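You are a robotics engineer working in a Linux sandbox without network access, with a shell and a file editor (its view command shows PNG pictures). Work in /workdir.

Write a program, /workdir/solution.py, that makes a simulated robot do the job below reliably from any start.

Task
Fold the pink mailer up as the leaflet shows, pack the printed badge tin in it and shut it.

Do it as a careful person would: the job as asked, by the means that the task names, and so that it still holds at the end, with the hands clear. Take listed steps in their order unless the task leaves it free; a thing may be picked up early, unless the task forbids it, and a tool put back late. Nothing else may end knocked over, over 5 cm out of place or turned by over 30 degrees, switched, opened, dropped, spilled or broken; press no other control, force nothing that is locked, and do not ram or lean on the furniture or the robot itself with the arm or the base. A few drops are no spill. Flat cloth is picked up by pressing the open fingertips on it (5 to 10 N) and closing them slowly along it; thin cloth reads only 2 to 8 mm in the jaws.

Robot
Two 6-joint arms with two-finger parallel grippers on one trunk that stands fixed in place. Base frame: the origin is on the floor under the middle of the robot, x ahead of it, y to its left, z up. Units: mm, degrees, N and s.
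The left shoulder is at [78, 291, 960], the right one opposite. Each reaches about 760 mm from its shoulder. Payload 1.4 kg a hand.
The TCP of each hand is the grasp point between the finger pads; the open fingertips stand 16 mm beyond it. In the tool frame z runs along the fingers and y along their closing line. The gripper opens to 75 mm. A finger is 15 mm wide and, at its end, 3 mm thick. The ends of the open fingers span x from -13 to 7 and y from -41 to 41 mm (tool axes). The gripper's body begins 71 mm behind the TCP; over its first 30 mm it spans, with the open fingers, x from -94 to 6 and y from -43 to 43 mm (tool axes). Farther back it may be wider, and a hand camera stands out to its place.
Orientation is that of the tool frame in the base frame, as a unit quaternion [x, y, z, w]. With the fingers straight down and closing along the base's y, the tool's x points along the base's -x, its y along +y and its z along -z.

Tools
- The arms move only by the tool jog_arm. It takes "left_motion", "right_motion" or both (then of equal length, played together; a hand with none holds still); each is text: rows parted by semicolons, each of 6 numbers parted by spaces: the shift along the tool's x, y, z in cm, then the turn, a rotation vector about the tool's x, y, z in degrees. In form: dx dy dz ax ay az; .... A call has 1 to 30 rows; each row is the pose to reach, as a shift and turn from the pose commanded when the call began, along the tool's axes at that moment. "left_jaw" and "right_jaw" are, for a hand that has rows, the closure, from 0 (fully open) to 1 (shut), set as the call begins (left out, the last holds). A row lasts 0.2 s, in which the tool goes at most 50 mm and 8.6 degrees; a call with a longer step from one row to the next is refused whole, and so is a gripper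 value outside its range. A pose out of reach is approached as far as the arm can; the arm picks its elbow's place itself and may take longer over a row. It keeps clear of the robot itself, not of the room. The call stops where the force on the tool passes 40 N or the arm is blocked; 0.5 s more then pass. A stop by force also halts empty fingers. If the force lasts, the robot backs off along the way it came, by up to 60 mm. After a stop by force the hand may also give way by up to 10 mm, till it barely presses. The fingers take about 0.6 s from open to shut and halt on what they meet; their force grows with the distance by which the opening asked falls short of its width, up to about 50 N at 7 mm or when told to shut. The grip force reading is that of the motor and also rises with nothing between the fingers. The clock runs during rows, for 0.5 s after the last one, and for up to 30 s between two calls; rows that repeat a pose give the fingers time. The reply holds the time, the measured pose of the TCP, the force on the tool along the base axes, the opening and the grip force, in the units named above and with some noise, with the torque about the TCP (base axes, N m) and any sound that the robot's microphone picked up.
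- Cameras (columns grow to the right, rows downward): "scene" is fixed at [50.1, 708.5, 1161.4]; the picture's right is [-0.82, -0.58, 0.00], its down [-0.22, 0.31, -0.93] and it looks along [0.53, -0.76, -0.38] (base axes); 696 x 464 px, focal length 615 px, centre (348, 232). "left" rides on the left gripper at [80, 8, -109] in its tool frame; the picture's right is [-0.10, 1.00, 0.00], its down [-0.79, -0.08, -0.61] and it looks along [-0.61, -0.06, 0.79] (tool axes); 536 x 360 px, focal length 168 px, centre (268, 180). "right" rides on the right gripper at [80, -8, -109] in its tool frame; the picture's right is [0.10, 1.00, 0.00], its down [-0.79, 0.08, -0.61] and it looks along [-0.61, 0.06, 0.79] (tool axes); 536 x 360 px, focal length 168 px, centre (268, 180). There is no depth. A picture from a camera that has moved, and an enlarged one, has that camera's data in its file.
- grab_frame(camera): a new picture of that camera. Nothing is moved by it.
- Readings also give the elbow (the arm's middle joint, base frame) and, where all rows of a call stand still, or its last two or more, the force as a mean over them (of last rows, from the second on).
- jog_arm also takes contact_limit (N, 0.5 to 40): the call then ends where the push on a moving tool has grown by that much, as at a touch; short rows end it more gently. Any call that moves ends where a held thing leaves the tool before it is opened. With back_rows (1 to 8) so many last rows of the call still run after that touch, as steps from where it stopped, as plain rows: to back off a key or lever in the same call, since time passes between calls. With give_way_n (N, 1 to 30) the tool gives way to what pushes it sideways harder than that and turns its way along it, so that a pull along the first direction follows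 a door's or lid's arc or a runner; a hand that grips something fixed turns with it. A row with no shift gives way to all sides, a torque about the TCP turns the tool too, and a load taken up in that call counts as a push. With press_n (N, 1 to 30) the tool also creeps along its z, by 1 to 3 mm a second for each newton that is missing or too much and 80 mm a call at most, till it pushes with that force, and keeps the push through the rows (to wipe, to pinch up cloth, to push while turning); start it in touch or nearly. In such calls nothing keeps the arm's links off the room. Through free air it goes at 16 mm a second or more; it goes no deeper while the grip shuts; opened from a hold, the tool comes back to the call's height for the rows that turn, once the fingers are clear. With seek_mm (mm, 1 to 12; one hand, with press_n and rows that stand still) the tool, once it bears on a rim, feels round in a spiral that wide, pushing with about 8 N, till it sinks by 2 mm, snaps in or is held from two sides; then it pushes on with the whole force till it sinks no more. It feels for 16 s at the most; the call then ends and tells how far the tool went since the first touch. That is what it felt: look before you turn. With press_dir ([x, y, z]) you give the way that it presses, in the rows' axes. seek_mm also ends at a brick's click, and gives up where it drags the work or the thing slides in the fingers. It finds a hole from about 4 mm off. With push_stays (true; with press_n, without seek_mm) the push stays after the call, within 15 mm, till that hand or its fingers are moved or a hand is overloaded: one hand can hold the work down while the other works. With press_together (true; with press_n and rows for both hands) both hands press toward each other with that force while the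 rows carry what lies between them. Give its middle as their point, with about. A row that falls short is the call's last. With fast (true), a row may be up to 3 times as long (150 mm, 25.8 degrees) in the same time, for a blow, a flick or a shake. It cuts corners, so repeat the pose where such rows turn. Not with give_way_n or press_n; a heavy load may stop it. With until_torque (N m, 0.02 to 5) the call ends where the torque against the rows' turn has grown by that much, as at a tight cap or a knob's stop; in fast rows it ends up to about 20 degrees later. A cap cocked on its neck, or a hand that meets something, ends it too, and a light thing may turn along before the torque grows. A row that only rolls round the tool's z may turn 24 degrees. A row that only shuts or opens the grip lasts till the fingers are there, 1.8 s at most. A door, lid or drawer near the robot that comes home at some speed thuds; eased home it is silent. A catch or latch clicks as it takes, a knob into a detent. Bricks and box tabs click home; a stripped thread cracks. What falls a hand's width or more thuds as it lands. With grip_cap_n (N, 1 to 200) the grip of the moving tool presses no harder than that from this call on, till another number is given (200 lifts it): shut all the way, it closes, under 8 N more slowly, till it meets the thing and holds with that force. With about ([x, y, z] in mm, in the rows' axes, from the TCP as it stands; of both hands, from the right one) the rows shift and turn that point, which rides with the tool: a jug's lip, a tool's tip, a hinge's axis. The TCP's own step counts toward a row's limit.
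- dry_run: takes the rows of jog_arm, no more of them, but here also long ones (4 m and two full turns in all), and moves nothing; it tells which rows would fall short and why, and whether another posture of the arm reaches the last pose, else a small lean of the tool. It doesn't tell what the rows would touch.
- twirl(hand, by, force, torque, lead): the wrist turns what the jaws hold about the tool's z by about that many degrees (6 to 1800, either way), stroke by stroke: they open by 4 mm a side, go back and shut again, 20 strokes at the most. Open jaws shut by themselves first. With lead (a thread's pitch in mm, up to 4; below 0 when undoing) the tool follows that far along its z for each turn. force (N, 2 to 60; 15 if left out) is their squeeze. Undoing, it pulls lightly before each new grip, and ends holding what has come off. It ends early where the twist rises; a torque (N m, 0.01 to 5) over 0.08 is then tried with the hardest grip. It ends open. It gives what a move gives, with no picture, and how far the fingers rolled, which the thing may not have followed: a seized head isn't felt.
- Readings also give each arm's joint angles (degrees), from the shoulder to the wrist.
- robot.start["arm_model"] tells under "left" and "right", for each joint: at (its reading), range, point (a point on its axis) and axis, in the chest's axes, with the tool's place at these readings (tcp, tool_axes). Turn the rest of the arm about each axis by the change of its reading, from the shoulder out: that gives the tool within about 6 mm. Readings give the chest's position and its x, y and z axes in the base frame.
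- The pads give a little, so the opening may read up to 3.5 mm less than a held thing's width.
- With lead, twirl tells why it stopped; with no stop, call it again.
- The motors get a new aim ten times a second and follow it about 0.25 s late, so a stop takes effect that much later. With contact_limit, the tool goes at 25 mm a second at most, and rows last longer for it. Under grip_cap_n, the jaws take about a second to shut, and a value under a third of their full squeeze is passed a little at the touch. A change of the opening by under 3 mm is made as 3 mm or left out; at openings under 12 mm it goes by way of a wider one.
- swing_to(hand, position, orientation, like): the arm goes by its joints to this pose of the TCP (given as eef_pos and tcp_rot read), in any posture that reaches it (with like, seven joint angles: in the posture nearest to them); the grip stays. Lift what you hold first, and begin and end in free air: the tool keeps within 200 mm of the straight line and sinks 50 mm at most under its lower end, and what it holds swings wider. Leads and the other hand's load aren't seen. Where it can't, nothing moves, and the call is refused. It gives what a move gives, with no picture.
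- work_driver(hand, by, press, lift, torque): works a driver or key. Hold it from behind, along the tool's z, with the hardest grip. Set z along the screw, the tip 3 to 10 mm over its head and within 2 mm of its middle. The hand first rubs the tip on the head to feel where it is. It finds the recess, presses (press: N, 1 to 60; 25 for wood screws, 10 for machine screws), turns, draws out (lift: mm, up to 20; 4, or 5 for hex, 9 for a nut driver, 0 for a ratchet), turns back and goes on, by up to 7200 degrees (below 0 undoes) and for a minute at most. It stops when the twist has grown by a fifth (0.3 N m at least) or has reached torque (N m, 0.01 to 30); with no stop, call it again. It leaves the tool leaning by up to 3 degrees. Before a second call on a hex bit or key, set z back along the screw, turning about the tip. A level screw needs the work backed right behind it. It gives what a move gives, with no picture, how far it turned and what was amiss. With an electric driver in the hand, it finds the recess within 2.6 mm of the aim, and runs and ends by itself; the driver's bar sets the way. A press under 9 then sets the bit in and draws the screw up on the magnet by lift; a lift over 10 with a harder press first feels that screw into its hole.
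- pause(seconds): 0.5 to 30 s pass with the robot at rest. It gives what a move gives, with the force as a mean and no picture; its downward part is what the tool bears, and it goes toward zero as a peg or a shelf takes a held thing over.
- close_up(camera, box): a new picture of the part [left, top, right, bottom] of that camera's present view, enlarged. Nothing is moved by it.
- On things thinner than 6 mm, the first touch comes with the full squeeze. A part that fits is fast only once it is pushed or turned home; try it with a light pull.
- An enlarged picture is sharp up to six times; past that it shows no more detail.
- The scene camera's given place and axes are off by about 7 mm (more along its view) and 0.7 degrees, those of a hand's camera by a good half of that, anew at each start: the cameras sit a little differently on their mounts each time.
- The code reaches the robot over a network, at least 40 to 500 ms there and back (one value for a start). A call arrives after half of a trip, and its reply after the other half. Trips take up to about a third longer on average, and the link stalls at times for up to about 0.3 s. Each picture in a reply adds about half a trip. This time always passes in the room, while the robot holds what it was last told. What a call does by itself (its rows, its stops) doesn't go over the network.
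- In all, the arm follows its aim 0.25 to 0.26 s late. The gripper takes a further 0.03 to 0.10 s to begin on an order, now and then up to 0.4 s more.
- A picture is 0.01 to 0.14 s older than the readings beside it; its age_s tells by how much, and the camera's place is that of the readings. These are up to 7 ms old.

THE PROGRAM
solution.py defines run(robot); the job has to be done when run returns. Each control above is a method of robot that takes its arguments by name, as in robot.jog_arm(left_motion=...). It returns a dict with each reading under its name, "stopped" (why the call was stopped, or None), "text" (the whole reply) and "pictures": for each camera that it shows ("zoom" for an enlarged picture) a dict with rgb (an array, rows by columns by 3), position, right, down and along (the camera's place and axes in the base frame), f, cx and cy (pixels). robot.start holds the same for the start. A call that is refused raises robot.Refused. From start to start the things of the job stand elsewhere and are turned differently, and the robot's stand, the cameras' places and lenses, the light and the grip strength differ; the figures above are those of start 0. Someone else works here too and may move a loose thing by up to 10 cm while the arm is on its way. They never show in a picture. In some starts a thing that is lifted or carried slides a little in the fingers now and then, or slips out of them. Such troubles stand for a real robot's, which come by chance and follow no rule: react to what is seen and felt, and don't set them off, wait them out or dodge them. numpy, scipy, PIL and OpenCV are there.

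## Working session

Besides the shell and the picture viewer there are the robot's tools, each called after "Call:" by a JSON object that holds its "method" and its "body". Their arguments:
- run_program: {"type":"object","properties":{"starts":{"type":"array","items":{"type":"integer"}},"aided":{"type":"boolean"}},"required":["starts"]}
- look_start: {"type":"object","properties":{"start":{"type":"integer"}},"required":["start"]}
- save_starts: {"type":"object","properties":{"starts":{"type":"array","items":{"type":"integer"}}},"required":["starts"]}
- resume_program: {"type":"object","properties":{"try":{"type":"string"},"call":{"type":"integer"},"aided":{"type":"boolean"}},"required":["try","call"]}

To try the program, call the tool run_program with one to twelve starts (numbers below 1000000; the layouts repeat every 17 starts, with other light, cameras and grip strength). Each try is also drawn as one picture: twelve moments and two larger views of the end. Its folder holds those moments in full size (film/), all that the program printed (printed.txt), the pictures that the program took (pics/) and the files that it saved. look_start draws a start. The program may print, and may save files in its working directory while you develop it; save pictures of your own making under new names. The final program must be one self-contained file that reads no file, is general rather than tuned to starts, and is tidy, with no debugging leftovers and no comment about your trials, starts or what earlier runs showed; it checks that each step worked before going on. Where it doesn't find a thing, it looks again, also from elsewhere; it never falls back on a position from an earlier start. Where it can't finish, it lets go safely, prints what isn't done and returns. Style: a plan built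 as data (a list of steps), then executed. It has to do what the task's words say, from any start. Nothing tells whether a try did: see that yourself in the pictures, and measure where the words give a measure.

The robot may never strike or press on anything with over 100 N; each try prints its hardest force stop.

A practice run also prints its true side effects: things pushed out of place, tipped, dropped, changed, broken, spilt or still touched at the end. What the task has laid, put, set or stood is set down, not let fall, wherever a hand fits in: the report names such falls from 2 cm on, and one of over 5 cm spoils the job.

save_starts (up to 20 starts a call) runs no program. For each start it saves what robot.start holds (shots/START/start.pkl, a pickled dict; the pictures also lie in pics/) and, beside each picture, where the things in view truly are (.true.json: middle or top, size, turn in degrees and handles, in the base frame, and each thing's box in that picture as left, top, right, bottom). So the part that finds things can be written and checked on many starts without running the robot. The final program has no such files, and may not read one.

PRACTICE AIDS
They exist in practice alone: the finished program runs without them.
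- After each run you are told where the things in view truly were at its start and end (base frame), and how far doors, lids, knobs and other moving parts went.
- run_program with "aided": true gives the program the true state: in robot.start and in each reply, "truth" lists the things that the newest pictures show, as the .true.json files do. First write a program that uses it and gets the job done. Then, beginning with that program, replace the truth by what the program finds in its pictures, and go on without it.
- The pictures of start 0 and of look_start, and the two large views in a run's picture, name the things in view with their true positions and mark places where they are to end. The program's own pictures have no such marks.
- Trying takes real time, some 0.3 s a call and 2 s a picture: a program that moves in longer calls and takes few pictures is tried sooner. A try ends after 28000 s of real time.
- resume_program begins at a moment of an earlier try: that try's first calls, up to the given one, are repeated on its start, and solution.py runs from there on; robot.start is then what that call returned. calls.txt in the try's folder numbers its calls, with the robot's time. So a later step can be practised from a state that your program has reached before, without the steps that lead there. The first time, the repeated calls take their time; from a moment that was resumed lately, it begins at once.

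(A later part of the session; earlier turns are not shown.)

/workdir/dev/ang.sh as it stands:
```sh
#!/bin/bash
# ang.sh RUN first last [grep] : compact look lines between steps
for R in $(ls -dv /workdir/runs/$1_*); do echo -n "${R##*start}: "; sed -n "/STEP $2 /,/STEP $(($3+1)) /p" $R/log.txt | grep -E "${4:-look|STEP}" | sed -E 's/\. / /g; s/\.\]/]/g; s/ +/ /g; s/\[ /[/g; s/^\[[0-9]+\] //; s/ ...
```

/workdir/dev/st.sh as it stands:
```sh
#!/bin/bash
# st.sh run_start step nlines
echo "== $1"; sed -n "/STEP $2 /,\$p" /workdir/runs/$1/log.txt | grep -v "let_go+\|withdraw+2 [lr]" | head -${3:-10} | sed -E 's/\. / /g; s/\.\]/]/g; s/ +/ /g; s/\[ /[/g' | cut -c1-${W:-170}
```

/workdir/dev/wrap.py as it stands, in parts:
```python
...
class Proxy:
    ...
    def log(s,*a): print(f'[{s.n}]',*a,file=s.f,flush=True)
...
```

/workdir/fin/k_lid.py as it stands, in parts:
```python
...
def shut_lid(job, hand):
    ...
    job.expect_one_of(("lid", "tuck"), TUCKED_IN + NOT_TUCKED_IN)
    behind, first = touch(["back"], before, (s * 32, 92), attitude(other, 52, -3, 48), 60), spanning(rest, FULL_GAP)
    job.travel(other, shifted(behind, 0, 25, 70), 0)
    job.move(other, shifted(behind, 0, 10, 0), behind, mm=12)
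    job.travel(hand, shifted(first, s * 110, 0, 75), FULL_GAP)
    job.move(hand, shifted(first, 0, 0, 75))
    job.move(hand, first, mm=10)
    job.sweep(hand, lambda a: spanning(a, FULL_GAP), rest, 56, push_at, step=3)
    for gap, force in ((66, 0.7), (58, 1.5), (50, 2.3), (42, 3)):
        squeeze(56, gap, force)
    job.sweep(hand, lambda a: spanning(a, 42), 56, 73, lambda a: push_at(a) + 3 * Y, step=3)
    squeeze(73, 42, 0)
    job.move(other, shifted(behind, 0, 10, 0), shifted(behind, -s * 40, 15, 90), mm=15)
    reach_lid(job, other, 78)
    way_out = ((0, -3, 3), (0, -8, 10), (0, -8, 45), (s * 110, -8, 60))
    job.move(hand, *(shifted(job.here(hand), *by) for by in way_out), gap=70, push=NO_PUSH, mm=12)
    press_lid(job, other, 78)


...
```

```bash
cd /workdir; W=120 dev/st.sh 064_start16 33 60
```

```text
== 064_start16
[646] STEP 33 tuck the flap in t=1364
[647] shut_lid+20 l aim [32 90 107] err [0 -1 -2] push [0 0 0] gap 0.0
[649] snap [380 -0 -95] lt=91 lo=90 front=90 back=91 lw=88 lid=36 ro=90 rt=91 ri=88 rw=93 tuck=76
[650] shut_lid+21 l aim [32 65 37] err [-2 -1 -2] push [0 0 0] gap 0.0
[652] snap [377 1 -95] li=88
[653] shut_lid+22 r aim [138 -13 186] err [-0 2 -1] push [0 0 0] gap 75.0
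[655] snap [377 1 -95] 
[656] shut_lid+23 r aim [28 -13 186] err [-0 -0 -1] push [0 0 0] gap 75.0
[658] snap [377 1 -95] 
[659] shut_lid+24 r aim [28 -13 111] err [1 -2 0] push [0 0 0] gap 75.0
[661] snap [377 0 -95] lid=39 tuck=84
[662] shut_lid+25 r aim [28 -28 85] err [1 -4 -1] push [-0 -1 -1] gap 75.0
[664] snap [377 0 -95] lid=59
[665] squeeze+1 r aim [28 -23 86] err [1 -7 -1] push [0 -0 -1] gap 66.0
[665] squeeze+1 l aim [32 65 37] err [-2 -3 -1] push [0 -1 0] gap 0.0
[667] snap [376 1 -95] tuck=90
[668] squeeze+1 r aim [28 -19 86] err [1 -6 -1] push [0 1 -1] gap 58.0
[668] squeeze+1 l aim [32 65 37] err [-2 -3 -1] push [-0 -2 0] gap 0.0
[670] snap [376 1 -95] tuck=103
[671] squeeze+1 r aim [28 -15 86] err [1 -5 -1] push [-0 2 -1] gap 50.5
[671] squeeze+1 l aim [32 65 37] err [-1 -4 0] push [0 -2 0] gap 0.0
[673] snap [376 1 -95] tuck=117
[674] squeeze+1 r aim [28 -11 87] err [-2 -4 3] push [0 2 -1] gap 43.0
[674] squeeze+1 l aim [32 65 37] err [-1 -2 1] push [-0 -3 0] gap 0.0
[676] snap [378 3 -95] lid=56 tuck=127
[677] shut_lid+28 r aim [28 -18 66] err [-1 -3 2] push [-0 2 -2] gap 43.2
[679] snap [378 3 -95] lid=73
[680] squeeze+1 r aim [28 -18 66] err [-2 -6 1] push [-0 -1 -2] gap 43.0
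[680] squeeze+1 l aim [32 65 37] err [-1 -0 1] push [0 0 0] gap 0.0
[682] snap [379 3 -95] 
[683] shut_lid+30 l aim [-8 80 127] err [1 1 -1] push [0 0 0] gap 0.0
[685] snap [379 3 -95] 
[686] reach_lid+2 l aim [-150 -25 132] err [-0 -2 -1] push [0 0 0] gap 0.0
[688] snap [379 3 -95] 
[689] reach_lid+3 l aim [-40 -23 112] err [-1 -0 -2] push [0 0 0] gap 0.0
[691] snap [380 3 -95] 
[692] reach_lid+4 l aim [-40 -25 75] err [-1 0 1] push [0 0 -2] gap 0.0
[694] snap [386 2 -93] lid=79 tuck=109
[695] shut_lid+33 r aim [138 -26 126] err [-0 -1 -1] push [0 0 0] gap 70.5
[697] snap [383 2 -94] tuck=98
[698] press_lid+3 l aim [-40 -27 56] err [-1 -0 1] push [0 0 -3] gap 0.0
[700] snap [383 2 -94] lid=91 tuck=88
[701] press_lid+4 l aim [-40 -27 56] err [-1 0 0] push [0 0 -6] gap 0.0
[703] snap [383 2 -94] 
[705] press_lid+6 l aim [-40 -27 56] err [-0 0 1] push [0 0 0] gap 0.0
[707] snap [383 1 -94] 
[708] press_lid+7 l aim [-40 -27 130] err [-1 0 0] push [0 0 0] gap 0.0
[710] snap [383 1 -94] 
[716] look[(0.99)] [390 1 -94] err [8 -1 -0] front=89 back=91 lid=90 tuck=88 lfe=90 lbe=90 lw=86(89) lo=90 lt=90 li=90 r
[717] END t=1454
```

```bash
cd /workdir && sed -i 's/(50, 2.3), (42, 3))/(51, 2.3), (44, 3))/; s/spanning(a, 42), 56/spanning(a, 44), 56/; s/squeeze(73, 42, 0)/squeeze(73, 44, 0)/' fin/k_lid.py && cat > dev/odd.py <<'E'
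"""odd.py RUN : what was unusual in each start"""
import sys,glob,re,collections
runs=sorted(glob.glob(f'/workdir/runs/{sys.argv[1]}_*'),key=lambda r:int(r.split('start')[1])); D={}
for r in runs:
    d=D[r.split('start')[1]]=collections.defaultdict(list); s=-1
    for l in open(r+'/log.txt'):
        m=re.search(r'STEP (\d+)',l)
        if m: s=int(m[1]); d[s]
        else: d[s].append(re.sub(r' +',' ',l.strip().replace('. ',' ').replace('.]',']')).replace('[ ','['))
n=lambda ls:sum(' look' in l for l in ls)
usual={s:collections.Counter(n(d[s]) for d in D.values() if s in d).most_common(1)[0][0] for s in {s for d in D.values() for s in d}}
for k,d in D.items():
    print('==',k,d[max(d)][-1][:100] if d[max(d)] else '')
    for s,ls in d.items():
        if s>4 and n(ls)>usual[s] : print('  S%d looks:'%s,' | '.join(re.sub(r'.*look\[.*?\] \[.*?\]( err \[.*?\])?','',l)[:60] for l in ls if ' look' in l))
        for l in ls:
            m=re.search(r'aim.* err \[(.*?)\]',l); big=m and sum(float(x)**2 for x in m[1].split())>float(sys.argv[2] if len(sys.argv)>2 else 20)**2
            if re.search(r'SETBACK|REFUSED|CRASH|TILT|thud|crack|look\[[^]]*,',l) or big: print('  S%d'%s,l[:140])
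E
python3 dev/odd.py 062
```

```text
== 0 [648] END t=1378
== 4 [752] END t=1585
  S2 [71] look[(0.22), (0.89)] [289 1 -3] err [-4 -3 -0]
  S2 [74] drag+10 l aim [33 164 6] err [-39 3 -1] push [3 -1 -8] gap 0.0
  S2 [84] look[(0.19), (0.9)] [293 -7 -13] err [-4 -2 -0]
  S5 [185] peel_ear+11 l aim [-92 79 51] err [-18 0 -20] push [3 0 -7] gap 40.3
  S8 looks:  |  back=65 | 
  S8 [255] look[(0.21), (0.93)] [350 6 -79] err [-3 -2 -0] back=65
== 5 [641] END t=1394
== 7 [630] END t=1354
== 10 [620] END t=1554
== 12 [651] END t=1350
  S9 looks:  lfe=6 |  lfe=33 |  front=20
== 13 [642] END t=1316
== 16 [726] let_go+9 r aim [190 -17 95] err [-1 0 -1] push [0 0 0] gap 74.5
  S5 looks:  lbe=8 |  lbe=34 |  back=26
  S7 looks:  back=55 lbe=26 |  back=88 lbe=-3 rbe=-16
  S7 [146] push_back_wall+18 l aim [-25 11 17] err [-17 41 9] push [-0 -1 -10] gap 0.0
  S7 [149] push_back_wall+19 l aim [-25 17 28] err [-17 33 -0] push [-0 -2 -9] gap 0.0
  S28 [579] crease_wing+14 r aim [60 59 115] err [-6 18 9] push [-3 4 0] gap 50.2
  S33 looks:  lid=54 tuck=62 |  | 
  S33 [718] SETBACK withdraw+2 it doesn't stay as it should
```

```bash
cd /workdir && cat fin/j_walls.py
```

```text
# ---------------------------------------------------------------- the back and front walls and their ears

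def sprung(angle):
    """Where a crease comes to rest after it was folded to an angle."""
    return 0.6 * angle - 7


def peel_ear(job, hand, ear, y):
    """Lifts a flat ear off the table by the friction of one finger pad on its edge."""
    s, force = OUT[hand], 8 + job.attempt
    job.expect(ear, 0, 22, 50)

    def pad(out, z):
        return at_tip(attitude(hand, 10), (s * out, y, z), 40, s * X)

    job.travel(hand, pad(150, 40), 40)
    job.move(hand, pad(150, 6), mm=12)
    job.move(hand, pad(150, 0.8), pad(143, 0.5), pad(142, 0), push=[NO_PUSH, NO_PUSH, (-s * force, 0, -2)], mm=2)
    job.sweep(hand, lambda a: pad(90 + 52 * cos(a), 0.8 + 52 * sin(a)), 0, 65,
              lambda a: (-s * force * cos(a), 0, -force * sin(a)))
    job.move(hand, push=NO_PUSH)
    job.move(hand, pad(158, 57), mm=8)
    job.look()


def lever_wall(job, hand, wall, top, lean, bent):
    """Raises a flat wall a little, by pinching one of its ears and using that as a crank."""
    s, ear, y = OUT[hand], f"{hand} {wall} ear", math.copysign(79, PANELS[wall].crease[1])
    if job.angles[ear] < 12:
        peel_ear(job, hand, ear, y)
    if job.angles[ear] < 12:
        return
    grip = riding(wall, {}, astride(ear, {ear: bent}, (s * 120, y), turn(Y, s * (90 - bent)) @ attitude(hand, 0, lean)))
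    job.expect(wall, 0, sprung(top), top)
    job.expect(ear, 10, bent / 2 + 3, 50)
    job.travel(hand, shifted(backed(grip({}), 45), s * 8, 0, 0), FULL_GAP)
    job.move(hand, shifted(grip({}), s * 8, 0, 2), mm=12)
    job.move(hand, shifted(grip({}), s * 4, 0, 1), grip({}), gap=30)
    job.move(hand, gap=0)
    job.sweep(hand, lambda a: grip({wall: a}), 0, top, step=4, dwell=2)
    job.sweep(hand, lambda a: grip({wall: a}), top, top / 2, step=6)
    job.move(hand, gap=60)
    job.move(hand, shifted(backed(job.here(hand), 50), s * 10, 0, 0), mm=12)
    job.look()


def push_back_wall(job, hand, top, dwell, spot_at, tilt_at):
    """Folds the back wall over with the flank of the shut fingers, which come in from the side under the lid."""
    s, rest = OUT[hand], job.angles["back"]

    def tool_at(angle):
        rot = turn(Z, -s * ramp(angle, (35, 75), (10, 0))) @ attitude(hand, tilt_at(angle))
        return touch(["lid", hand + " wing", "back", "tuck"], {"back": angle}, spot_at(angle) * (s, 1), rot, 110)

    def push_at(angle):
        crease = 3.6 * min(max(angle - rest + 20, 0) * np.clip((angle - rest + 2) / 6, 0, 1), 25 + 0.42 * angle)
        way = turn(X, angle) @ (Z - ramp(angle, (92, 102, 140, 160), (0, 0.75, 0.6, 0.1)) * Y)
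        return way * (crease + ramp(angle, (130, 140), (0, 150))) / (spot_at(angle)[1] - 56)

    after = min(sprung(top), 89)
    job.expect("back", rest - 10, after, after + 14)
    first, out = tool_at(rest - 3), 140 - spot_at(rest - 3)[0]
    job.travel(hand, shifted(first, s * (out + 25), 0, 40), 0)
    job.move(hand, shifted(first, s * out, 0, 10), first, mm=12)
    job.sweep(hand, tool_at, rest - 3, top, push_at, step=3, dwell=6)
    job.sweep(hand, tool_at, top, top - 14, lambda a: 0.85 * push_at(a), step=7, dwell=dwell)
    job.sweep(hand, tool_at, top - 14, after - 6, step=8)
    job.move(hand, shifted(job.here(hand), s * (155 - spot_at(after - 6)[0]), 0, 10), mm=19)
    job.look()


def raise_back_wall(job, hand):
    push_back_wall(job, hand, 100, 0,
                   lambda a: np.array([ramp(a, (30, 80), (80, 50)), ramp(a, (30, 80), (163, 170))]), lambda a: 66)


def crease_back_wall(job, hand):
    job.expect(hand + " back ear", -24, -4, 36)
    job.expect(OTHER[hand] + " back ear", -28, -12, 8)
    push_back_wall(job, hand, 166, 70,
                   lambda a: np.array([ramp(a, (55, 100), (55, 25)),
                                       ramp(a, (50, 85, 98, 130, 150), (180, 168, 162, 113, 104))]),
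                   lambda a: ramp(a, (100, 140), (70, 30)))


def push_through(job, hand, tool_at, way_at, start, end):
    """Follows an arc in stages, pushing the harder the more the hand lags; gives the angle that it reached."""
    arm, reached_angle, force = job.arms[hand], start, 2
    angles = steps(start - 10, end + 15, 1)
    tips = np.array([tip_of(job.frame @ tool_at(angle)) for angle in angles])
    for _ in range(int((end - start) / 9.4) + 3):
        goal = min(reached_angle + 15, end)
        job.sweep(hand, tool_at, min(reached_angle + 3, goal), goal, lambda a: force * way_at(a), step=3.5)
        reached_angle, k = angles[norm(tips - tip_of(arm.tool), axis=1).argmin()], abs(angles - goal).argmin()
        onward = unit(tips[k + 1] - tips[k - 1])
        stiffness = 1000 / ((jacobian(hand, arm.q) @ onward) ** 2 / STIFFNESS).sum()
        force = np.clip(force + stiffness * (tips[k] - tip_of(arm.tool)) @ onward, 0, 15)
        if reached_angle >= end - 2:
            break
    return reached_angle


def push_front_wall(job, hand, top):
    """Folds the front wall over with the flank of the shut fingers, which take it at its raised edge."""
    s, rest = OUT[hand], job.angles["front"]

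    def tool_at(angle):
        edge, face = apply(panel_frames({"front": angle})["front"], [(s * 25, -109.3, 0), (s * 25, -99.5, 0)])
        edge, face = edge - (0, 2.5, ramp(edge[2], (8, 25), (4, 11))), face + (0, -2, 3.5)
        return at_tip(attitude(hand, 38, ramp(angle, (30, 90), (10, 0)), 90),
                      edge + (face - edge) * ramp(angle, (85, 105), (0, 1)))

    def way_at(angle):
        return turn(X, -angle) @ (Z + ramp(angle, (20, 70, 130, 160), (1, 0.15, 0.15, 0)) * Y)

    job.expect("front", 0, min(sprung(top), 87), sprung(top) + 14)
    job.travel(hand, shifted(tool_at(rest), 0, -8, 50), 0)
    job.move(hand, shifted(tool_at(rest), 0, -8, 0), tool_at(rest), mm=8)
    top = push_through(job, hand, tool_at, way_at, rest, top)
    job.sweep(hand, tool_at, top, sprung(top) - 5, step=8)
    job.move(hand, shifted(job.here(hand), 0, -5, 45), mm=19)
    job.look()


def crease_front_wall(job, hand):
    job.expect(hand + " front ear", -28, -8, 12)
    job.expect(OTHER[hand] + " front ear", -28, -14, 8)
    push_front_wall(job, hand, 156)


def flatten_ear(job, hand):
    """Bends a front ear back into line with its wall, which it would else keep from folding over."""
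    ear, wall = hand + " front ear", max(job.angles["front"], 62)
    bent, upright = job.angles[ear], {"front": 90}
    grip = riding(ear, upright, astride(ear, upright, (OUT[hand] * 118, -86), attitude(hand, 10, 0, 90)))

    def tool_at(stage):
        return grip({"front": ramp(stage, (0, 6, 12, 20), (wall, 90, 90, 65)),
                     ear: ramp(stage, (0, 12, 16), (bent, -28, 0))})

    job.expect(ear, -15, 0, bent + 10)
    job.expect("front", 30, job.angles["front"], wall + 10)
    first = at_tip(tool_at(0)[:3, :3], tip_of(grip(job.angles)))
    job.travel(hand, backed(first, 40), 45)
    job.move(hand, first, mm=12)
    job.move(hand, tool_at(0), gap=12, mm=3)
    job.move(hand, gap=0)
    job.move(hand, *map(tool_at, range(13)), mm=19)
    job.move(hand, *map(tool_at, range(12, 21)), mm=19)
    job.move(hand, gap=45)
    job.move(hand, backed(job.here(hand), 50), mm=12)
    job.look()


def fold_ear(job, hand, wall):
    """Pushes an ear right round, so that it springs back to stand square to its wall."""
    s, ear, before, behind = OUT[hand], f"{hand} {wall} ear", job.angles, np.sign(PANELS[wall].crease[1])
    leaning = min(before[wall] - 3, 71)

    def angles_at(angle):
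        return {**before, ear: angle, wall: ramp(angle, (90, 168), (before[wall], leaning - 2))}

    def tool_at(angle):
        lean = ramp(angle, (-10, 40), (32, 20)) if wall == "back" else 0
        tool = touch([ear], angles_at(angle), (s * 128, behind * 79),
                     attitude(hand, ramp(angle, (0, 60), (42, 35)), lean, 90), 40)
        return shifted(tool, 0, 0, max(0, 8 - tip_of(tool)[2]))

    job.expect(ear, before[ear] - 10, 91, 104)
    job.expect(wall, 36, leaning, 92)
    first = shifted(tool_at(before[ear]), 0, behind * 12, 0)
    job.travel(hand, shifted(backed(first, 55), s * 20, 0, 0), 0)
    job.move(hand, first, mm=12)
    job.sweep(hand, tool_at, before[ear], 168, lambda a: panel_frames(angles_at(a))[ear][:3, 2] * (0.5 + a / 168), 7, 3)
    job.sweep(hand, tool_at, 168, 80, step=10)
    job.move(hand, shifted(backed(job.here(hand), 50), s * 20, 0, 0), mm=12)
    job.look()


def square_walls(job, hand):
    """Pushes the front and back walls upright again."""
    s, front, back = OUT[hand], job.angles["front"], job.angles["back"]

    def on_front(angle):
        return touch(["front"], {"front": angle}, (s * 55, -98), attitude(hand, 35, 0, 90), 30)

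    def on_back(angle):
        return touch(["lid", hand + " wing"], {"back": angle}, (s * 75, 160), attitude(hand, 66), 70)

    if front < 85:
        job.expect("front", front - 6, 87, 96)
        job.travel(hand, shifted(on_front(front - 12), 0, 0, 50), 0)
        job.move(hand, on_front(front - 12), mm=12)
        job.sweep(hand, on_front, front - 12, 91, lambda a: 1.5 * Y, step=4)
        job.move(hand, on_front(75), shifted(on_front(75), s * 30, 0, 50), push=NO_PUSH, mm=19)
    if back < 86:
        job.expect("back", back - 6, 88, 96)
        job.travel(hand, stance(hand, 170, 0, 110, 45, 0, 45), 0)
        job.move(hand, shifted(on_back(back - 8), s * 80, 0, 10), on_back(back - 8), mm=19)
        job.sweep(hand, on_back, back - 8, 90, lambda a: -0.8 * Y, step=4)
        job.move(hand, on_back(78), shifted(on_back(78), s * 90, 0, 10), push=NO_PUSH, mm=19)
    job.look()


# ---------------------------------------------------------------- the side walls

SPRUNG_OPEN = [(a, 0, 0) for a in range(0, 36, 5)] + [(a, c, c) for a in (40, 47, 54) for c in range(0, 65, 8)]


def side_creases(hand):
    return tuple(f"{hand} {part}" for part in ("outer", "top", "inner"))


def rock(job, hand):
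    """Tips the box over a flat side flap by its front wall, so that the flap stays a little raised."""
    s = OUT[hand]
    grip, crease = astride("front", job.angles, (s * 35, -84), attitude(hand, -5, 0, 90)), s * 93.2 * X

    def tool_at(angle):
        return pose(turn(Y, s * angle), crease) @ shifted(grip, *-crease)

    job.expect(hand + " outer", 0, 27, 45)
    job.travel(hand, backed(grip, 60), 40)
    pinch(job, hand, grip)
    job.sweep(hand, tool_at, 0, 55, lambda a: -2 * Z, dwell=2)
    job.sweep(hand, tool_at, 55, 0, step=6)
    job.move(hand, gap=40)
    job.lift(hand, 90)
    job.look()


def curl_flap(job, hand):
    """Rolls a side flap up and over the ears with one finger, which takes it at its raised edge."""
    s, (outer, top, inner) = OUT[hand], side_creases(hand)

    def flap(roll):
        return panel_frames(dict(zip((outer, top, inner), np.clip(roll - np.array([0, 90, 180]), 0, 90))))[inner]

    def tool_at(roll):
        edge, face = apply(flap(roll), [(s * 204.8, 0, 0), (s * 193, 0, 0)])
        edge, face = edge + (s * 3, 0, -16), face + (s * ramp(roll, (150, 200), (2, 0)), 0, 3)
        return at_tip(attitude(hand, ramp(roll, (40, 110), (20, 0)), ramp(roll, (30, 70), (15, 28))),
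                      edge + (face - edge) * ramp(roll, (70, 95), (0, 1)), 62, -s * X)

    def push_at(roll):
        way = flap(roll)[:3, :3] @ (Z - s * X * ramp(roll, (20, 70), (0.8, 0.1)))
        return way * ramp(roll, (25, 88, 100), (1, 1.5, 3))

    first = tool_at(job.angles[outer])
    job.travel(hand, shifted(first, s * 12, 0, 50), 62)
    job.move(hand, shifted(first, s * 12, 0, 0), first, mm=10)
    job.sweep(hand, tool_at, job.angles[outer], 245, push_at, step=4.5)


def curl_sprung_flap(job, hand):
    """Brings a side flap that has sprung open, still curled, back over the ears between both fingers."""
    s, outer = OUT[hand], hand + " outer"
    cradle = riding(outer, {outer: 90}, at_tip(attitude(hand, 15, 20), (s * 95, 0, 42), 44, s * X))
    start = job.angles[outer] - 6
    job.travel(hand, shifted(cradle({outer: start}), s * 35, 0, 45), 44)
    job.move(hand, cradle({outer: start}), mm=10)
    job.sweep(hand, lambda a: cradle({outer: a}), start, 90, lambda a: -2 * s * X)
    job.move(hand, stance(hand, 76, 0, 36, 5, 25, 0), stance(hand, 87, 0, 22, 0, 28, 0),
             push=[(-s, 0, -3), (s, 0, -2)], mm=5)


def roll_side(job, hand):
    """Curls a side flap over the ears, pinches it flat and rubs its tabs down into the floor's slots."""
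    creases, straddling = side_creases(hand), stance(hand, 90, 0, 18, 0, 28, 0)
    job.expect_one_of(creases, [(90, 80, 99), *SPRUNG_OPEN])
    (curl_sprung_flap if job.angles[creases[1]] + job.angles[creases[2]] > 50 else curl_flap)(job, hand)
    job.clicks = 0
    job.move(hand, *(between(job.here(hand), straddling, t) for t in (0.2, 0.5, 0.8, 1)), gap=30, push=NO_PUSH, mm=19)
    job.lift(job.holds.pop(OTHER[hand]).hand, 12)
    # The card's snap as it is pinched flat may stop the arm.
    with contextlib.suppress(Setback):
        job.move(hand, gap=0)
    job.move(hand, straddling, gap=0, mm=19)
    job.move(hand, gap=0, grip_cap_n=11 + 2 * job.attempt)
    with contextlib.suppress(Setback):
        for force in range(12, 31, 3):
            job.move(hand, push=-force * Z)
            if job.clicks or tip_of(job.arms[hand].tool)[2] < TABLE + 10:
                break
    job.move(hand, push=NO_PUSH)
    job.move(hand, gap=FULL_GAP, grip_cap_n=200)
    job.move(hand, backed(job.here(hand), 75), mm=19)
    job.lift(OTHER[hand], 90)
    job.look()


def close_side(job, hand):
    """Rolls a side wall, and presses on it above both its tabs so that they click home."""
    creases, on_top = side_creases(hand), stance(hand, 88, 0, 57, -2, 5, 90)
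    if job.angles[creases[0]] < 76:
        if min(job.angles["front"], job.angles["back"]) < 84:
            square_walls(job, hand)
        roll_side(job, hand)
    if job.angles[creases[0]] < 76:
        return
    keep_hold(job, None)
    job.travel(hand, shifted(on_top, 0, 0, 35), 50)
    job.move(hand, on_top, mm=8)
    job.move(hand, on_top, on_top, on_top, push=-(15 + 3 * job.attempt) * Z, mm=19)
    job.lift(hand, 95)
    if job.clicks:
        job.locked.update(dict.fromkeys((*creases, hand + " front ear", hand + " back ear"), 90))
        job.angles.update(job.locked)
    else:
        job.expect_one_of(creases, SPRUNG_OPEN[::-1])
    job.look()


def side_locked(hand):
    return lambda job: hand + " inner" in job.locked


def tin_in_box(job):
    """Looks whether the tin lies in the box, clear of where the lid's flaps will come down."""
    job.travel("right", stance("right", 40, -15, 130, 5, 5, 90), FULL_GAP)
    seen = find_tin([job.view(job.shoot("right"))], job.place[:2], 50, BOARD)
    if seen is None:
        return False
    job.tin = seen
    return (abs(apply(inv(job.frame) @ on_table(seen), TIN_RIM[:, :3]) - 6 * Y)[:, :2] < (79, 56)).all()


def pack_tin(job):
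    if not (job.attempt and tin_in_box(job)):
        goal = shifted(take_tin(job, job.place, (6,)), 0, 2, BOARD)
        way = ((175, 0, 12), (175, 0, 66), (0, 0, 66), (0, 0, 0))
        carry_tin(job, shifted(job.here("right"), 0, 0, 14), *(shifted(goal, *by) for by in way))
        if not tin_in_box(job):
            raise Setback("the tin is not seen to lie in the box")
    job.look()
```

```bash
cd /workdir && dev/ang.sh 062 5 21 "look|STEP|heard"
```

```text
0: S5 | | back=26 S6 | back=46 S7 | back=87 S8 | | back=84 S9 | | front=19 S10 | front=43 S11 | front=50 S12 | front=87 S13 | front=71 S14 | back=73 S15 | | S16 | S17 | front=87 back=88 S18 | | lo=22 S19 | ro=24 S20 heard: click, click | ro=90 rt=79 ri=99 | rt=90 ri=90 S21 heard: click, click | lo=89 lt=79 li=99 | lt=90 li=90 S22 
4: S5 | | back=26 S6 | back=46 S7 | back=87 S8 | | back=65 | S9 | | front=19 S10 | front=49 S11 | S12 | front=86 S13 | front=70 S14 | back=72 S15 | | S16 | S17 | front=86 back=88 S18 | | lo=24 S19 | ro=23 S20 heard: click, click | ro=90 rt=79 ri=99 | rt=90 ri=90 S21 heard: click, click | lo=89 lt=79 li=99 | lt=90 li=90 S22 
5: S5 | | back=27 S6 | back=46 S7 | back=87 S8 | | back=83 S9 | | front=20 S10 | front=48 S11 | S12 | front=87 S13 | front=74 S14 | back=69 S15 | | front=72 S16 | S17 | front=89 back=89 S18 | | lo=24 S19 | ro=23 S20 heard: click, click | ro=89 rt=78 ri=99 | rt=90 ri=90 S21 heard: click, click | lo=90 lt=79 li=99 | lt=90 li=90 S22 
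7: S5 | | back=27 S6 | back=46 S7 | back=87 S8 | | back=83 S9 | | front=20 S10 | front=46 S11 | front=50 S12 | front=87 S13 | front=72 S14 | back=68 S15 | | S16 | back=70 S17 | front=88 back=86 S18 | | lo=24 S19 | ro=22 S20 heard: click, click | ro=88 rt=79 ri=99 | rt=90 ri=90 S21 heard: click, click | lo=88 lt=78 li=99 | lt=90 li=90 S22 
10: S5 | | back=27 S6 | back=47 S7 | back=88 S8 | | back=84 S9 | | front=20 S10 | front=50 S11 | S12 | front=86 S13 | front=69 S14 | back=73 rw=-4(0) S15 | rw=-0 | S16 | S17 | front=87 back=89 S18 | | lo=22 S19 | ro=25 S20 heard: click, click | ro=89 rt=78 ri=99 | rt=90 ri=90 S21 heard: click, click | lo=89 lt=79 li=99 | lt=90 li=90 S22 
12: S5 | | back=27 S6 | back=46 lw=1 S7 | back=87 S8 | | back=83 S9 | | | front=20 S10 | front=49 S11 | S12 | front=87 S13 | front=69 rw=-4(0) S14 | back=70 S15 | rw=-0 | S16 | back=72 S17 | front=87 back=88 S18 | | lo=24 S19 | ro=23 S20 heard: click, click | ro=89 rt=79 ri=99 | rt=90 ri=90 S21 heard: click, click | lo=89 lt=79 li=99 | lt=90 li=90 S22 
13: S5 | | back=27 S6 | back=46 S7 | back=87 S8 | | back=84 S9 | | front=20 S10 | front=49 S11 | S12 | front=88 rw=-4(0) S13 | front=78 rw=-5(0) S14 | back=73 S15 | rw=-1 | front=73 S16 | S17 | front=90 back=89 S18 | | lo=23 S19 | ro=23 S20 heard: click, click | ro=89 rt=78 ri=99 | rt=90 ri=90 S21 heard: click, click | lo=90 lt=80 li=99 | lt=90 li=90 S22 
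16: S5 | | | back=26 S6 | back=46 S7 | back=55 | back=88 S8 | | back=85 S9 | | front=19 S10 | front=47 S11 | front=50 S12 | front=88 S13 | front=76 S14 | back=72 S15 | | front=72 S16 | back=75 S17 | front=89 back=90 S18 | | lo=21 S19 | ro=25 S20 heard: click, click | ro=90 rt=78 ri=99 | rt=90 ri=90 S21 heard: click, click | lo=89 lt=79 li=99 | lt=90 li=90 S22 
```

```bash
cd /workdir && W=170 dev/st.sh 062_start16 5 16; sed -n '143,152p' runs/062_start16/calls.txt | cut -c1-100; python3 -c "
from PIL import Image
Image.open('runs/062_start16/film/05_363s.png').crop((270,60,620,340)).resize((875,700)).save('tmp/v.png')"
```

```text
== 062_start16
[89] STEP 5 lift the back wall t=147
[96] peel_ear+11 l aim [-92 79 51] err [10 -0 -9] push [3 0 -7] gap 40.0
[102] look[(0.97)] [346 38 -83] err [7 -0 -0] lbe=8
[106] peel_ear+11 l aim [-92 79 51] err [7 -0 -13] push [4 -0 -8] gap 40.0
[112] look[(0.97)] [346 38 -83] err [7 -0 -0] lbe=34
[124] look[(0.89)] [346 39 -82] err [7 -0 -0] back=26
[125] STEP 6 raise the back wall t=233
[136] look[(0.96)] [346 38 -83] err [7 -1 -0] back=46
[137] STEP 7 crease the back wall t=270
[138] leave+1 r aim [65 -20 90] err [0 -1 1] push [0 0 0] gap 59.8
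[139] take+1 r aim [170 0 83] err [1 -1 -1] push [0 0 0] gap 71.8
[140] take+2 r aim [170 0 6] err [0 -1 1] push [0 0 0] gap 71.5
[141] take+3 r aim [170 0 6] err [4 -7 -6] push [0 0 -28] gap 71.5
[142] push_back_wall+16 l aim [-165 178 92] err [0 0 -1] push [0 0 0] gap 0.0
[143] push_back_wall+17 l aim [-55 178 52] err [-1 -1 -2] push [0 0 0] gap 0.0
[146] push_back_wall+18 l aim [-25 11 17] err [-17 41 9] push [-0 -1 -10] gap 0.0
143 290.7 s jog_arm
144 297.3 s jog_arm
145 303.9 s jog_arm
146 308.3 s jog_arm
147 315.0 s jog_arm
148 321.6 s jog_arm
149 325.0 s jog_arm
150 329.6 s jog_arm
151 331.6 s jog_arm
152 336.0 s jog_arm
```

View /workdir/tmp/v.png

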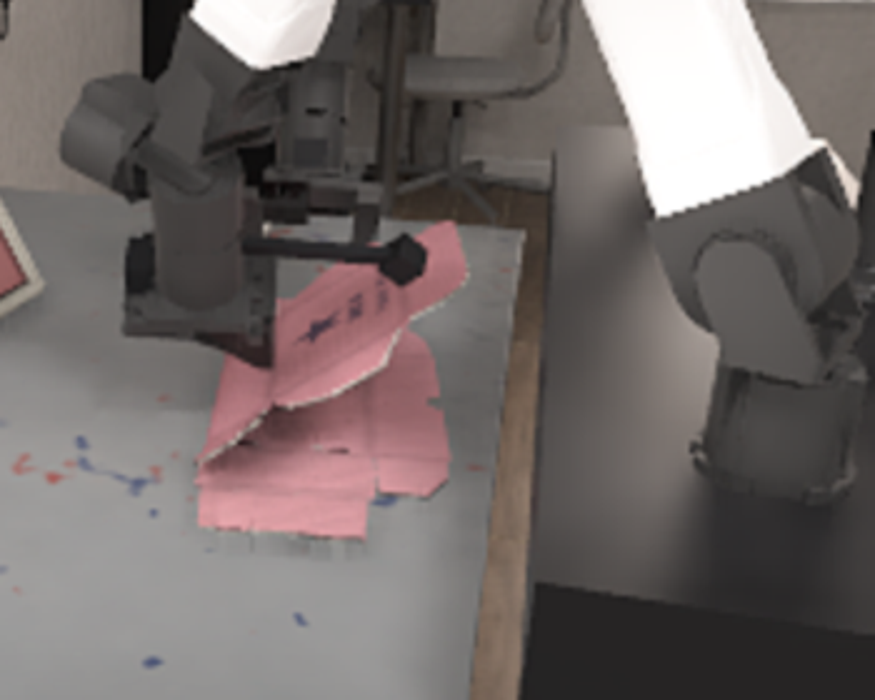

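```bash
cd /workdir && cat fin/a_kin.py fin/h_lay.py
```

```text
"""Folds the pink mailer up from its flat blank, packs the badge tin in it and shuts it."""
import contextlib
import itertools
import math
from collections import namedtuple

import cv2
import numpy as np
from scipy.optimize import least_squares, minimize
from scipy.spatial.transform import Rotation

# ---------------------------------------------------------------- poses (mm, degrees)

X, Y, Z = np.eye(3)
inv, norm, ramp = np.linalg.inv, np.linalg.norm, np.interp
TABLE = 740.0


def sin(degrees):
    return math.sin(math.radians(degrees))


def cos(degrees):
    return math.cos(math.radians(degrees))


def unit(v):
    return np.asarray(v, float) / np.maximum(norm(v, axis=-1, keepdims=True), 1e-9)


def turn(axis, degrees):
    return cv2.Rodrigues(np.multiply(axis, math.radians(degrees)))[0]


def pose(rot=np.eye(3), at=(0, 0, 0)):
    out = np.eye(4)
    out[:3, :3], out[:3, 3] = rot, at
    return out


def apply(frame, points):
    return np.asarray(points, float) @ frame[:3, :3].T + frame[:3, 3]


def from_six(six):
    return pose(turn(six[3:], 1), six[:3])


def to_six(frame):
    return np.r_[frame[:3, 3], Rotation.from_matrix(frame[:3, :3]).as_rotvec(degrees=True)]


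def on_table(place):
    """The frame of a thing that lies on the table at (x, y, yaw)."""
    return pose(turn(Z, place[2]), (place[0], place[1], TABLE))


def between(a, b, share):
    return a @ from_six(to_six(inv(a) @ b) * share)


def apart(a, b):
    """Distance and angle between two poses."""
    return norm(to_six(inv(a) @ b).reshape(2, 3), axis=1)


def shifted(frame, *by):
    return pose(at=by) @ frame


def backed(tool, mm):
    return tool @ pose(at=(0, 0, -mm))


def steps(a, b, step):
    return np.linspace(a, b, int(abs(b - a) / step) + 2)


# ---------------------------------------------------------------- the arms' geometry

HANDS = ("left", "right")
SIDE = {"left": 1.0, "right": -1.0}
OTHER = {"left": "right", "right": "left"}
HAND_DOWN = np.diag([-1.0, 1.0, -1.0])
JOINT_RANGE = np.array([[-148, 173], [-88, 118], [2, 175], [-88, 88], [2, 178], [-118, 118]], float)
UPPER_ARM, FOREARM, FOREARM_RISE = 264.0, math.hypot(245, 60), math.atan2(60, 245)
WRIST_LINK, WRIST_IN_TOOL = 74.0, np.array([-44.0, 0.0, -166.3])
TIP, FULL_GAP = 16.0, 75.0


def tip_of(tool):
    return apply(tool, (0, 0, TIP))


def arm_points(hand, q):
    """Shoulder, elbow, the two wrist points and the tool pose at six joint angles."""
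    s = SIDE[hand]
    rot = turn(Z, -s * q[0])
    shoulder = np.array([60, 300 * s, 960]) + 20 * rot[:, 0]
    rot = rot @ turn(Y, q[1])
    elbow = shoulder + UPPER_ARM * rot[:, 2]
    rot = rot @ turn(Y, q[2] - 90)
    wrist = elbow + rot @ [245, 0, 60]
    rot = rot @ turn(Y, q[3] - 90)
    hub = wrist - WRIST_LINK * rot[:, 2]
    rot = rot @ turn(X, s * (q[4] - 90)) @ turn(Z, s * q[5]) @ HAND_DOWN
    return shoulder, elbow, wrist, hub, pose(rot, hub - rot @ WRIST_IN_TOOL)


def joints(hand, tool):
    """Joint angles that give a tool pose, and their least distance from a limit."""
    s = SIDE[hand]
    hub = apply(tool, WRIST_IN_TOOL) - [60, 300 * s, 960]
    azimuth = math.degrees(math.atan2(hub[1], hub[0]))
    m = turn(Z, -azimuth) @ tool[:3, :3] @ HAND_DOWN
    pitch, lean, roll = math.atan2(m[0, 2], m[2, 2]), -math.asin(np.clip(m[1, 2], -1, 1)), math.atan2(m[1, 0], m[1, 1])
    out = math.hypot(hub[0], hub[1]) - 20 + WRIST_LINK * math.sin(pitch)
    up = hub[2] + WRIST_LINK * math.cos(pitch)
    lacking = math.hypot(out, up) - (UPPER_ARM + FOREARM - 2)
    bend = math.acos(np.clip((out ** 2 + up ** 2 - UPPER_ARM ** 2 - FOREARM ** 2) / (2 * UPPER_ARM * FOREARM), -1, 1))
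    lift = math.atan2(out, up) - math.atan2(FOREARM * math.sin(bend), UPPER_ARM + FOREARM * math.cos(bend))
    elbow = bend + FOREARM_RISE
    q = np.degrees([0, lift, elbow, pitch - lift - elbow + math.pi, s * lean + math.pi / 2, s * roll])
    q[0] = -s * azimuth
    q[3] = (q[3] + 180) % 360 - 180
    return q, min((q - JOINT_RANGE[:, 0]).min(), (JOINT_RANGE[:, 1] - q).min(), -lacking / 2)


def jacobian(hand, q, in_tool=(0, 0, TIP)):
    """How far a point of the tool moves for a radian of each joint; a row for each joint."""
    s = SIDE[hand]
    shoulder, elbow, wrist, hub, tool = arm_points(hand, q)
    across = turn(Z, -s * q[0])[:, 1]
    axes = np.array([-s * Z, across, across, across, s * np.cross(across, unit(wrist - hub)), -s * tool[:3, 2]])
    return np.cross(axes, apply(tool, in_tool) - np.array([(60, 300 * s, 960), shoulder, elbow, wrist, hub, hub]))


def finger_points(length, step=2.0):
    """Points on the last part of a shut finger, in the tool's frame."""
    depth = np.arange(0, length + 0.1, step)
    back, thick = ramp(depth, (0, 49, 78), (-6, -48, -94)), ramp(depth, (0, 27, 70), (1.8, 6.7, 22))
    return np.vstack([np.c_[6 + (back - 6) * along, thick * out, TIP - depth]
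                      for along, out in ((0, 0), (0, 1), (0.25, 1), (0.5, 1), (0.75, 0.8), (1, 0.6), (1, 0))])


def arm_balls(hand, tool, gap):
    """Balls (x, y, z, radius) that roughly fill a hand and its arm."""
    balls = []
    for depth in (2, 7, 13, 20, 28, 38, 50, 62, 74):
        back, radius = ramp(depth, (0, 49, 78), (-4, -44, -84)), ramp(depth, (0, 27, 70), (4, 6, 15))
        balls += [(x, s * (gap / 2 + radius - 3), TIP - depth, radius)
                  for x in steps(7 - radius, back, 14) for s in (-1, 1)]
    balls += [(x, y, -82, 15) for x in steps(-82, -6, 20) for y in steps(-36, 36, 16)]
    balls += [(-44, 0, z, 36) for z in (-115, -140, -166)]
    balls += [(x, 8 * SIDE[hand], -122, 9) for x in (0, 15, 30, 45, 60)] + [(88, 8 * SIDE[hand], -120, 22)]
    balls = np.array(balls, float)
    balls[:, :3] = apply(tool, balls[:, :3])
    q = joints(hand, tool)[0]
    shoulder, elbow, wrist, hub, _ = arm_points(hand, q)
    motor = hub + 50 * np.cross(turn(Z, -SIDE[hand] * q[0])[:, 1], unit(wrist - hub))
    links = [np.linspace(a, b, n) for a, b, n in ((motor, hub, 3), (hub, wrist, 3), (wrist, elbow, 7))]
    return np.vstack([balls, np.insert(np.vstack(links), 3, 37, axis=1)])


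# ---------------------------------------------------------------- looking round and laying the work out

BENCHES = [(370, 70, -90), (370, 200, -90), (400, -60, -90), (420, 110, -90)]
SURVEY = [(200, -20, 200, 0, 5, 60), (150, -20, 180, 25, 20, 90), (130, 10, 150, 30, -10, 20),
          (150, 10, 150, 5, 25, 0), (170, -30, 120, 35, -8, 100), (210, 0, 120, -10, 12, 80)]
PIVOT = np.array([0, 47.0, 0])


def calibrate(job, bench):
    """Sights the flat blank from many sides, which tells the errors of both arms; gives the views."""
    shots, views = [], []
    job.anchor()
    for values in SURVEY:
        job.play({hand: Move(job.route(hand, on_table(bench) @ stance(hand, *values)), 0) for hand in HANDS}, 40)
        shots += [job.shoot(hand) for hand in HANDS]
        views += [job.view(shot) for shot in shots[-2:]]
    place = find_blank(views + [job.scene_view()])
    sightings = [seen for seen in map(sight_blank, shots, views, itertools.repeat(place)) if seen]
    if min(sum(seen.shot.hand == hand for seen in sightings) for hand in HANDS) < 3:
        raise Setback("the flat mailer's outline is not clear")
    errors, places, misfit = fit_errors(job.rounds + [sightings], job.round_places + [place])
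    if misfit > 2:
        raise Setback("the views of the mailer disagree")
    job.rounds, job.round_places, job.place = job.rounds + [sightings], places, places[-1]
    job.angles = dict.fromkeys(CREASES, 0.0)
    for hand, arm in job.arms.items():
        arm.errors = errors[hand]
        arm.aim = arm.tool
    for shot, view in zip(shots, views):
        view.camera = true_camera(shot, errors[shot.hand])
    return views


def survey(job):
    views = calibrate(job, BENCHES[job.attempt % len(BENCHES)])
    job.stand, job.tin = find_stand(views, job.place), find_tin(views, (420, 0), 450)
    if job.tin is None:
        raise Setback("the tin is not to be seen")
    job.front_edge = find_table_edge(views, 0, job.place[0] - 30, (-200, 400))
    job.right_edge = find_table_edge(views, 1, job.tin[1] - 55, (job.front_edge + 20, 700))
    choose_sites(job)


def recalibrate(job):
    calibrate(job, (370, np.clip(job.place[1], 0, 80), -90))


def off_stand(job, place):
    """A place of the flat blank, drawn toward the robot as far as the stand demands."""
    room = -apply(inv(job.stand.frame) @ on_table(place), RIM)[:, 0].max()
    return np.asarray(place, float) - X * max(0, 3 - room) / job.stand.frame[0, 0]


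def choose_flat_site(job):
    """Where the back wall is to be raised: the floor on the table, and room for both hands."""
    poses, x = Rehearsal(job, BACK_WALL_STEPS).poses[::2], max(345, job.front_edge + 78)

    def cost(site):
        return abs(site - (x, 40, -87)) @ (1 / 20, 1 / 20, 1 / 3)

    sites = [site if job.stand.clearance(apply(on_table(site), RIM)).min() > 20 else off_stand(job, site)
             for site in np.mgrid[x - 60:x + 1:20, -160:321:20, -99:-62:4].reshape(3, -1).T]
    best = (-math.inf, None)
    for site in sorted(sites, key=cost):
        if 8 - cost(site) < best[0]:
            break
        ease = min(8, *(job.ease(hand, on_table(site) @ tool) for hand, tool in poses))
        best = max(best, (ease - cost(site), site), key=lambda option: option[0])
    return best[1]


def choose_sites(job):
    """Where the blank is to be turned square, where its back wall is to be raised, and where the box is to be built."""
    job.flat_site = x, y, yaw = choose_flat_site(job)
    job.turning_site = off_stand(job, (x, max(y, 40), yaw))
    job.box_site = np.array([max(400, job.front_edge + 115), 40, -90])


def drag_course(job):
    """Places of the flat blank on its way to lying square, clear of the stand: first as it shifts, then as it turns."""
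    first, last = (np.r_[apply(on_table(place), PIVOT)[:2], place[2]] for place in (job.place, job.turning_site))
    middle = np.r_[last[:2], first[2]]
    return [[off_stand(job, place - turn(Z, place[2]) @ PIVOT)
             for place in np.linspace(a, b, int(norm((b - a) / (15, 15, 5))) + 2)[1:]]
            for a, b in ((first, middle), (middle, last))]


def drag(job, spots, course, force=8):
    """Presses a fingertip of one hand or both on spots of the card and takes it over the table through these places."""
    paths = {}
    for hand, spot in spots.items():
        tips = [apply(on_table(place), spot + (BOARD + 3) * Z) for place in [job.place, *course]]
        rots = [turn(Z, -90) @ attitude(hand, tilt, lean, 90) for tilt in (28, 42) for lean in (0, -10, 10, 20)]
        rot = max(rots, key=lambda rot: min(12, *(job.ease(hand, at_tip(rot, tip)) for tip in tips)))
        paths[hand] = [at_tip(rot, tip) for tip in tips]
    job.play({hand: Move(job.route(hand, shifted(path[0], 0, 0, 40), EARLY), 0) for hand, path in paths.items()}, 40)
    job.play({hand: Move(path[:1] * 3, push=[NO_PUSH, -force * Z]) for hand, path in paths.items()}, 12)
    job.play({hand: Move(path[1:], push=force * (0.45 * unit(np.diff(path, axis=0)[:, :3, 3]) - Z))
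              for hand, path in paths.items()}, 10)
    job.place = course[-1]
    job.play({hand: Move([path[-1], path[-1], shifted(path[-1], 0, 0, 40)], push=[-force * Z, NO_PUSH])
              for hand, path in paths.items()}, 14)


def turning_spot(hand, yaw):
    """A spot well on the card, as far to a hand's side of the pivot as can be when the blank is turned so."""
    spots = [PIVOT + radius * turn(Z, -yaw) @ Y * SIDE[hand] for radius in range(130, 60, -5)]
    patch = np.mgrid[-10:11:2, -10:11:2, 0:1].reshape(3, -1).T
    return next(spot for spot in spots if (panel_at(spot + patch) >= 0).all())


def lay_out(job):
    shift, swing = drag_course(job)
    if norm(shift[-1] - job.place) > 45:
        drag(job, {"left" if job.place[1] + shift[-1][1] > 0 else "right": 0.75 * PIVOT}, shift)
    else:
        swing = swing[:math.ceil(len(swing) / math.ceil(len(swing) / 13))]
        drag(job, {hand: turning_spot(hand, (job.place[2] + swing[-1][2]) / 2) for hand in HANDS}, shift + swing)
    job.look()


def slide_past_stand(job):
    way_round = [off_stand(job, job.flat_site)] * int(job.place[1] - job.flat_site[1] > 40)
    drag(job, {hand: turning_spot(hand, -90) for hand in HANDS}, way_round + [job.flat_site])
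    job.look()


def slide_forward(job):
    drag(job, {hand: (OUT[hand] * 132, -25, 0) for hand in HANDS}, np.linspace(job.place, job.box_site, 8)[1:])
    job.look()


def lies_at(site):
    return lambda job: (abs(job.place - getattr(job, site)) < (12, 22, 5)).all()


# ---------------------------------------------------------------- the tin

def tin_room(job):
    """Gives, for a place of the tin, how far it is from all that the mailer and the hands will pass over."""
    lane = np.mgrid[0:251:10, -120:71:10, 0:1].reshape(3, -1).T
    places = sum(drag_course(job), [off_stand(job, job.flat_site), job.flat_site])
    busy = np.vstack([apply(on_table(place), RIM[RIM_OUTERMOST]) for place in places]
                     + [apply(on_table(job.box_site), lane)])
    return lambda tin: (abs(apply(inv(on_table(tin)), busy)[:, :2]) - TIN[:2] / 2).max(1).min()


def tin_grip(job, leans, *places):
    """The easiest grip on the tin, in its own frame, for taking it between places, with its ease."""
    grips = [at_tip(turn(Z, half) @ attitude("right", tilt, lean, 90), (0, 0, 9))
             for half, tilt, lean in itertools.product((0, 180), (-10, 5, 20, 35), leans)]
    eases = [min(job.ease("right", shifted(on_table(place) @ grip, 0, 0, z)) for place in places for z in (0, 60))
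             for grip in grips]
    return max(zip(eases, grips), key=lambda option: min(option[0], 10) + option[0] / 50 - 30 * abs(option[1][2, 1]))


def seek_tin(job):
    views = []
    for y in (0, -120, 120):
        point = (np.clip(job.tin[0] - 60, 340, 430), np.clip(job.tin[1] + y, -380, -150), TABLE + 150)
        job.play({"right": Move(job.route("right", at_tip(turn(Z, y / 4) @ HAND_DOWN, point)), FULL_GAP)}, 40)
        views.append(job.view(job.shoot("right")))
        tin = find_tin(views, job.tin[:2], 140 * len(views))
        if tin is not None:
            job.tin = tin
            return
    raise Setback("the tin is not to be seen")


def take_tin(job, place, leans):
    """Grips the tin so that it can be set down at a place, either way round; gives the tool's pose there."""
    for _ in range(4):
        goals = sorted((np.add(place, half * Z) for half in (0, 180)), key=lambda goal: -cos(goal[2] - job.tin[2]))
        options = [(*tin_grip(job, leans, job.tin, goal), goal) for goal in goals]
        ease, grip, goal = max(options, key=lambda option: min(option[0], 10))
        if ease < 1:
            raise Setback("the tin is out of reach")
        tool = inv(job.frame) @ on_table(job.tin) @ grip
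        job.travel("right", shifted(tool, 0, 0, 60), FULL_GAP)
        seen = find_tin([job.view(job.shoot("right"))], job.tin[:2], 130)
        if seen is None:
            seek_tin(job)
            continue
        off, job.tin = seen - job.tin, seen
        if norm(off[:2]) < 5 and abs(sin(off[2])) < 0.09:
            job.move("right", tool, mm=12)
            job.move("right", gap=TIN[1] - 5)
            check_tin_held(job)
            return inv(job.frame) @ on_table(goal) @ grip
    raise Setback("the tin doesn't stay where it is seen")


def check_tin_held(job):
    if not -3 < job.arms["right"].gap - TIN[1] < 4:
        raise Setback("the tin is not in the fingers")


def carry_tin(job, *path):
    """Takes the gripped tin along a path and sets it down at its end."""
    arm = job.arms["right"]
    grip = inv(arm.aim) @ on_table(job.tin)
    try:
        for tool in path:
            job.play({"right": Move(job.route("right", job.frame @ tool))})
            check_tin_held(job)
    finally:
        tin = arm.tool @ grip
        job.tin = np.r_[tin[:2, 3], math.degrees(math.atan2(tin[1, 0], tin[0, 0]))]
    job.move("right", push=-3 * Z)
    job.move("right", gap=TIN[1] + 9, push=NO_PUSH)
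    job.lift("right", 80)


def park_tin(job):
    room = tin_room(job)

    def merit(place):
        corners = apply(on_table(place), TIN_RIM[:, :3])
        return min(room(place), job.stand.clearance(corners).min() - 15, corners[:, 1].min() - job.right_edge,
                   corners[:, 0].min() - job.front_edge, 30) - norm(np.subtract(place[:2], (470, -250))) / 20

    if job.attempt:
        seek_tin(job)
    if room(job.tin) < 15:
        x, y, _ = max(itertools.product(range(330, 551, 15), range(-380, -179, 15), [90]), key=merit)
        goal = take_tin(job, (x, y, 90), (0, -12, 12))
        carry_tin(job, shifted(job.here("right"), 0, 0, 14), shifted(goal, 0, 0, 14), goal)
        seek_tin(job)
    if room(job.tin) < 5:
        raise Setback("the tin is still in the way")
```

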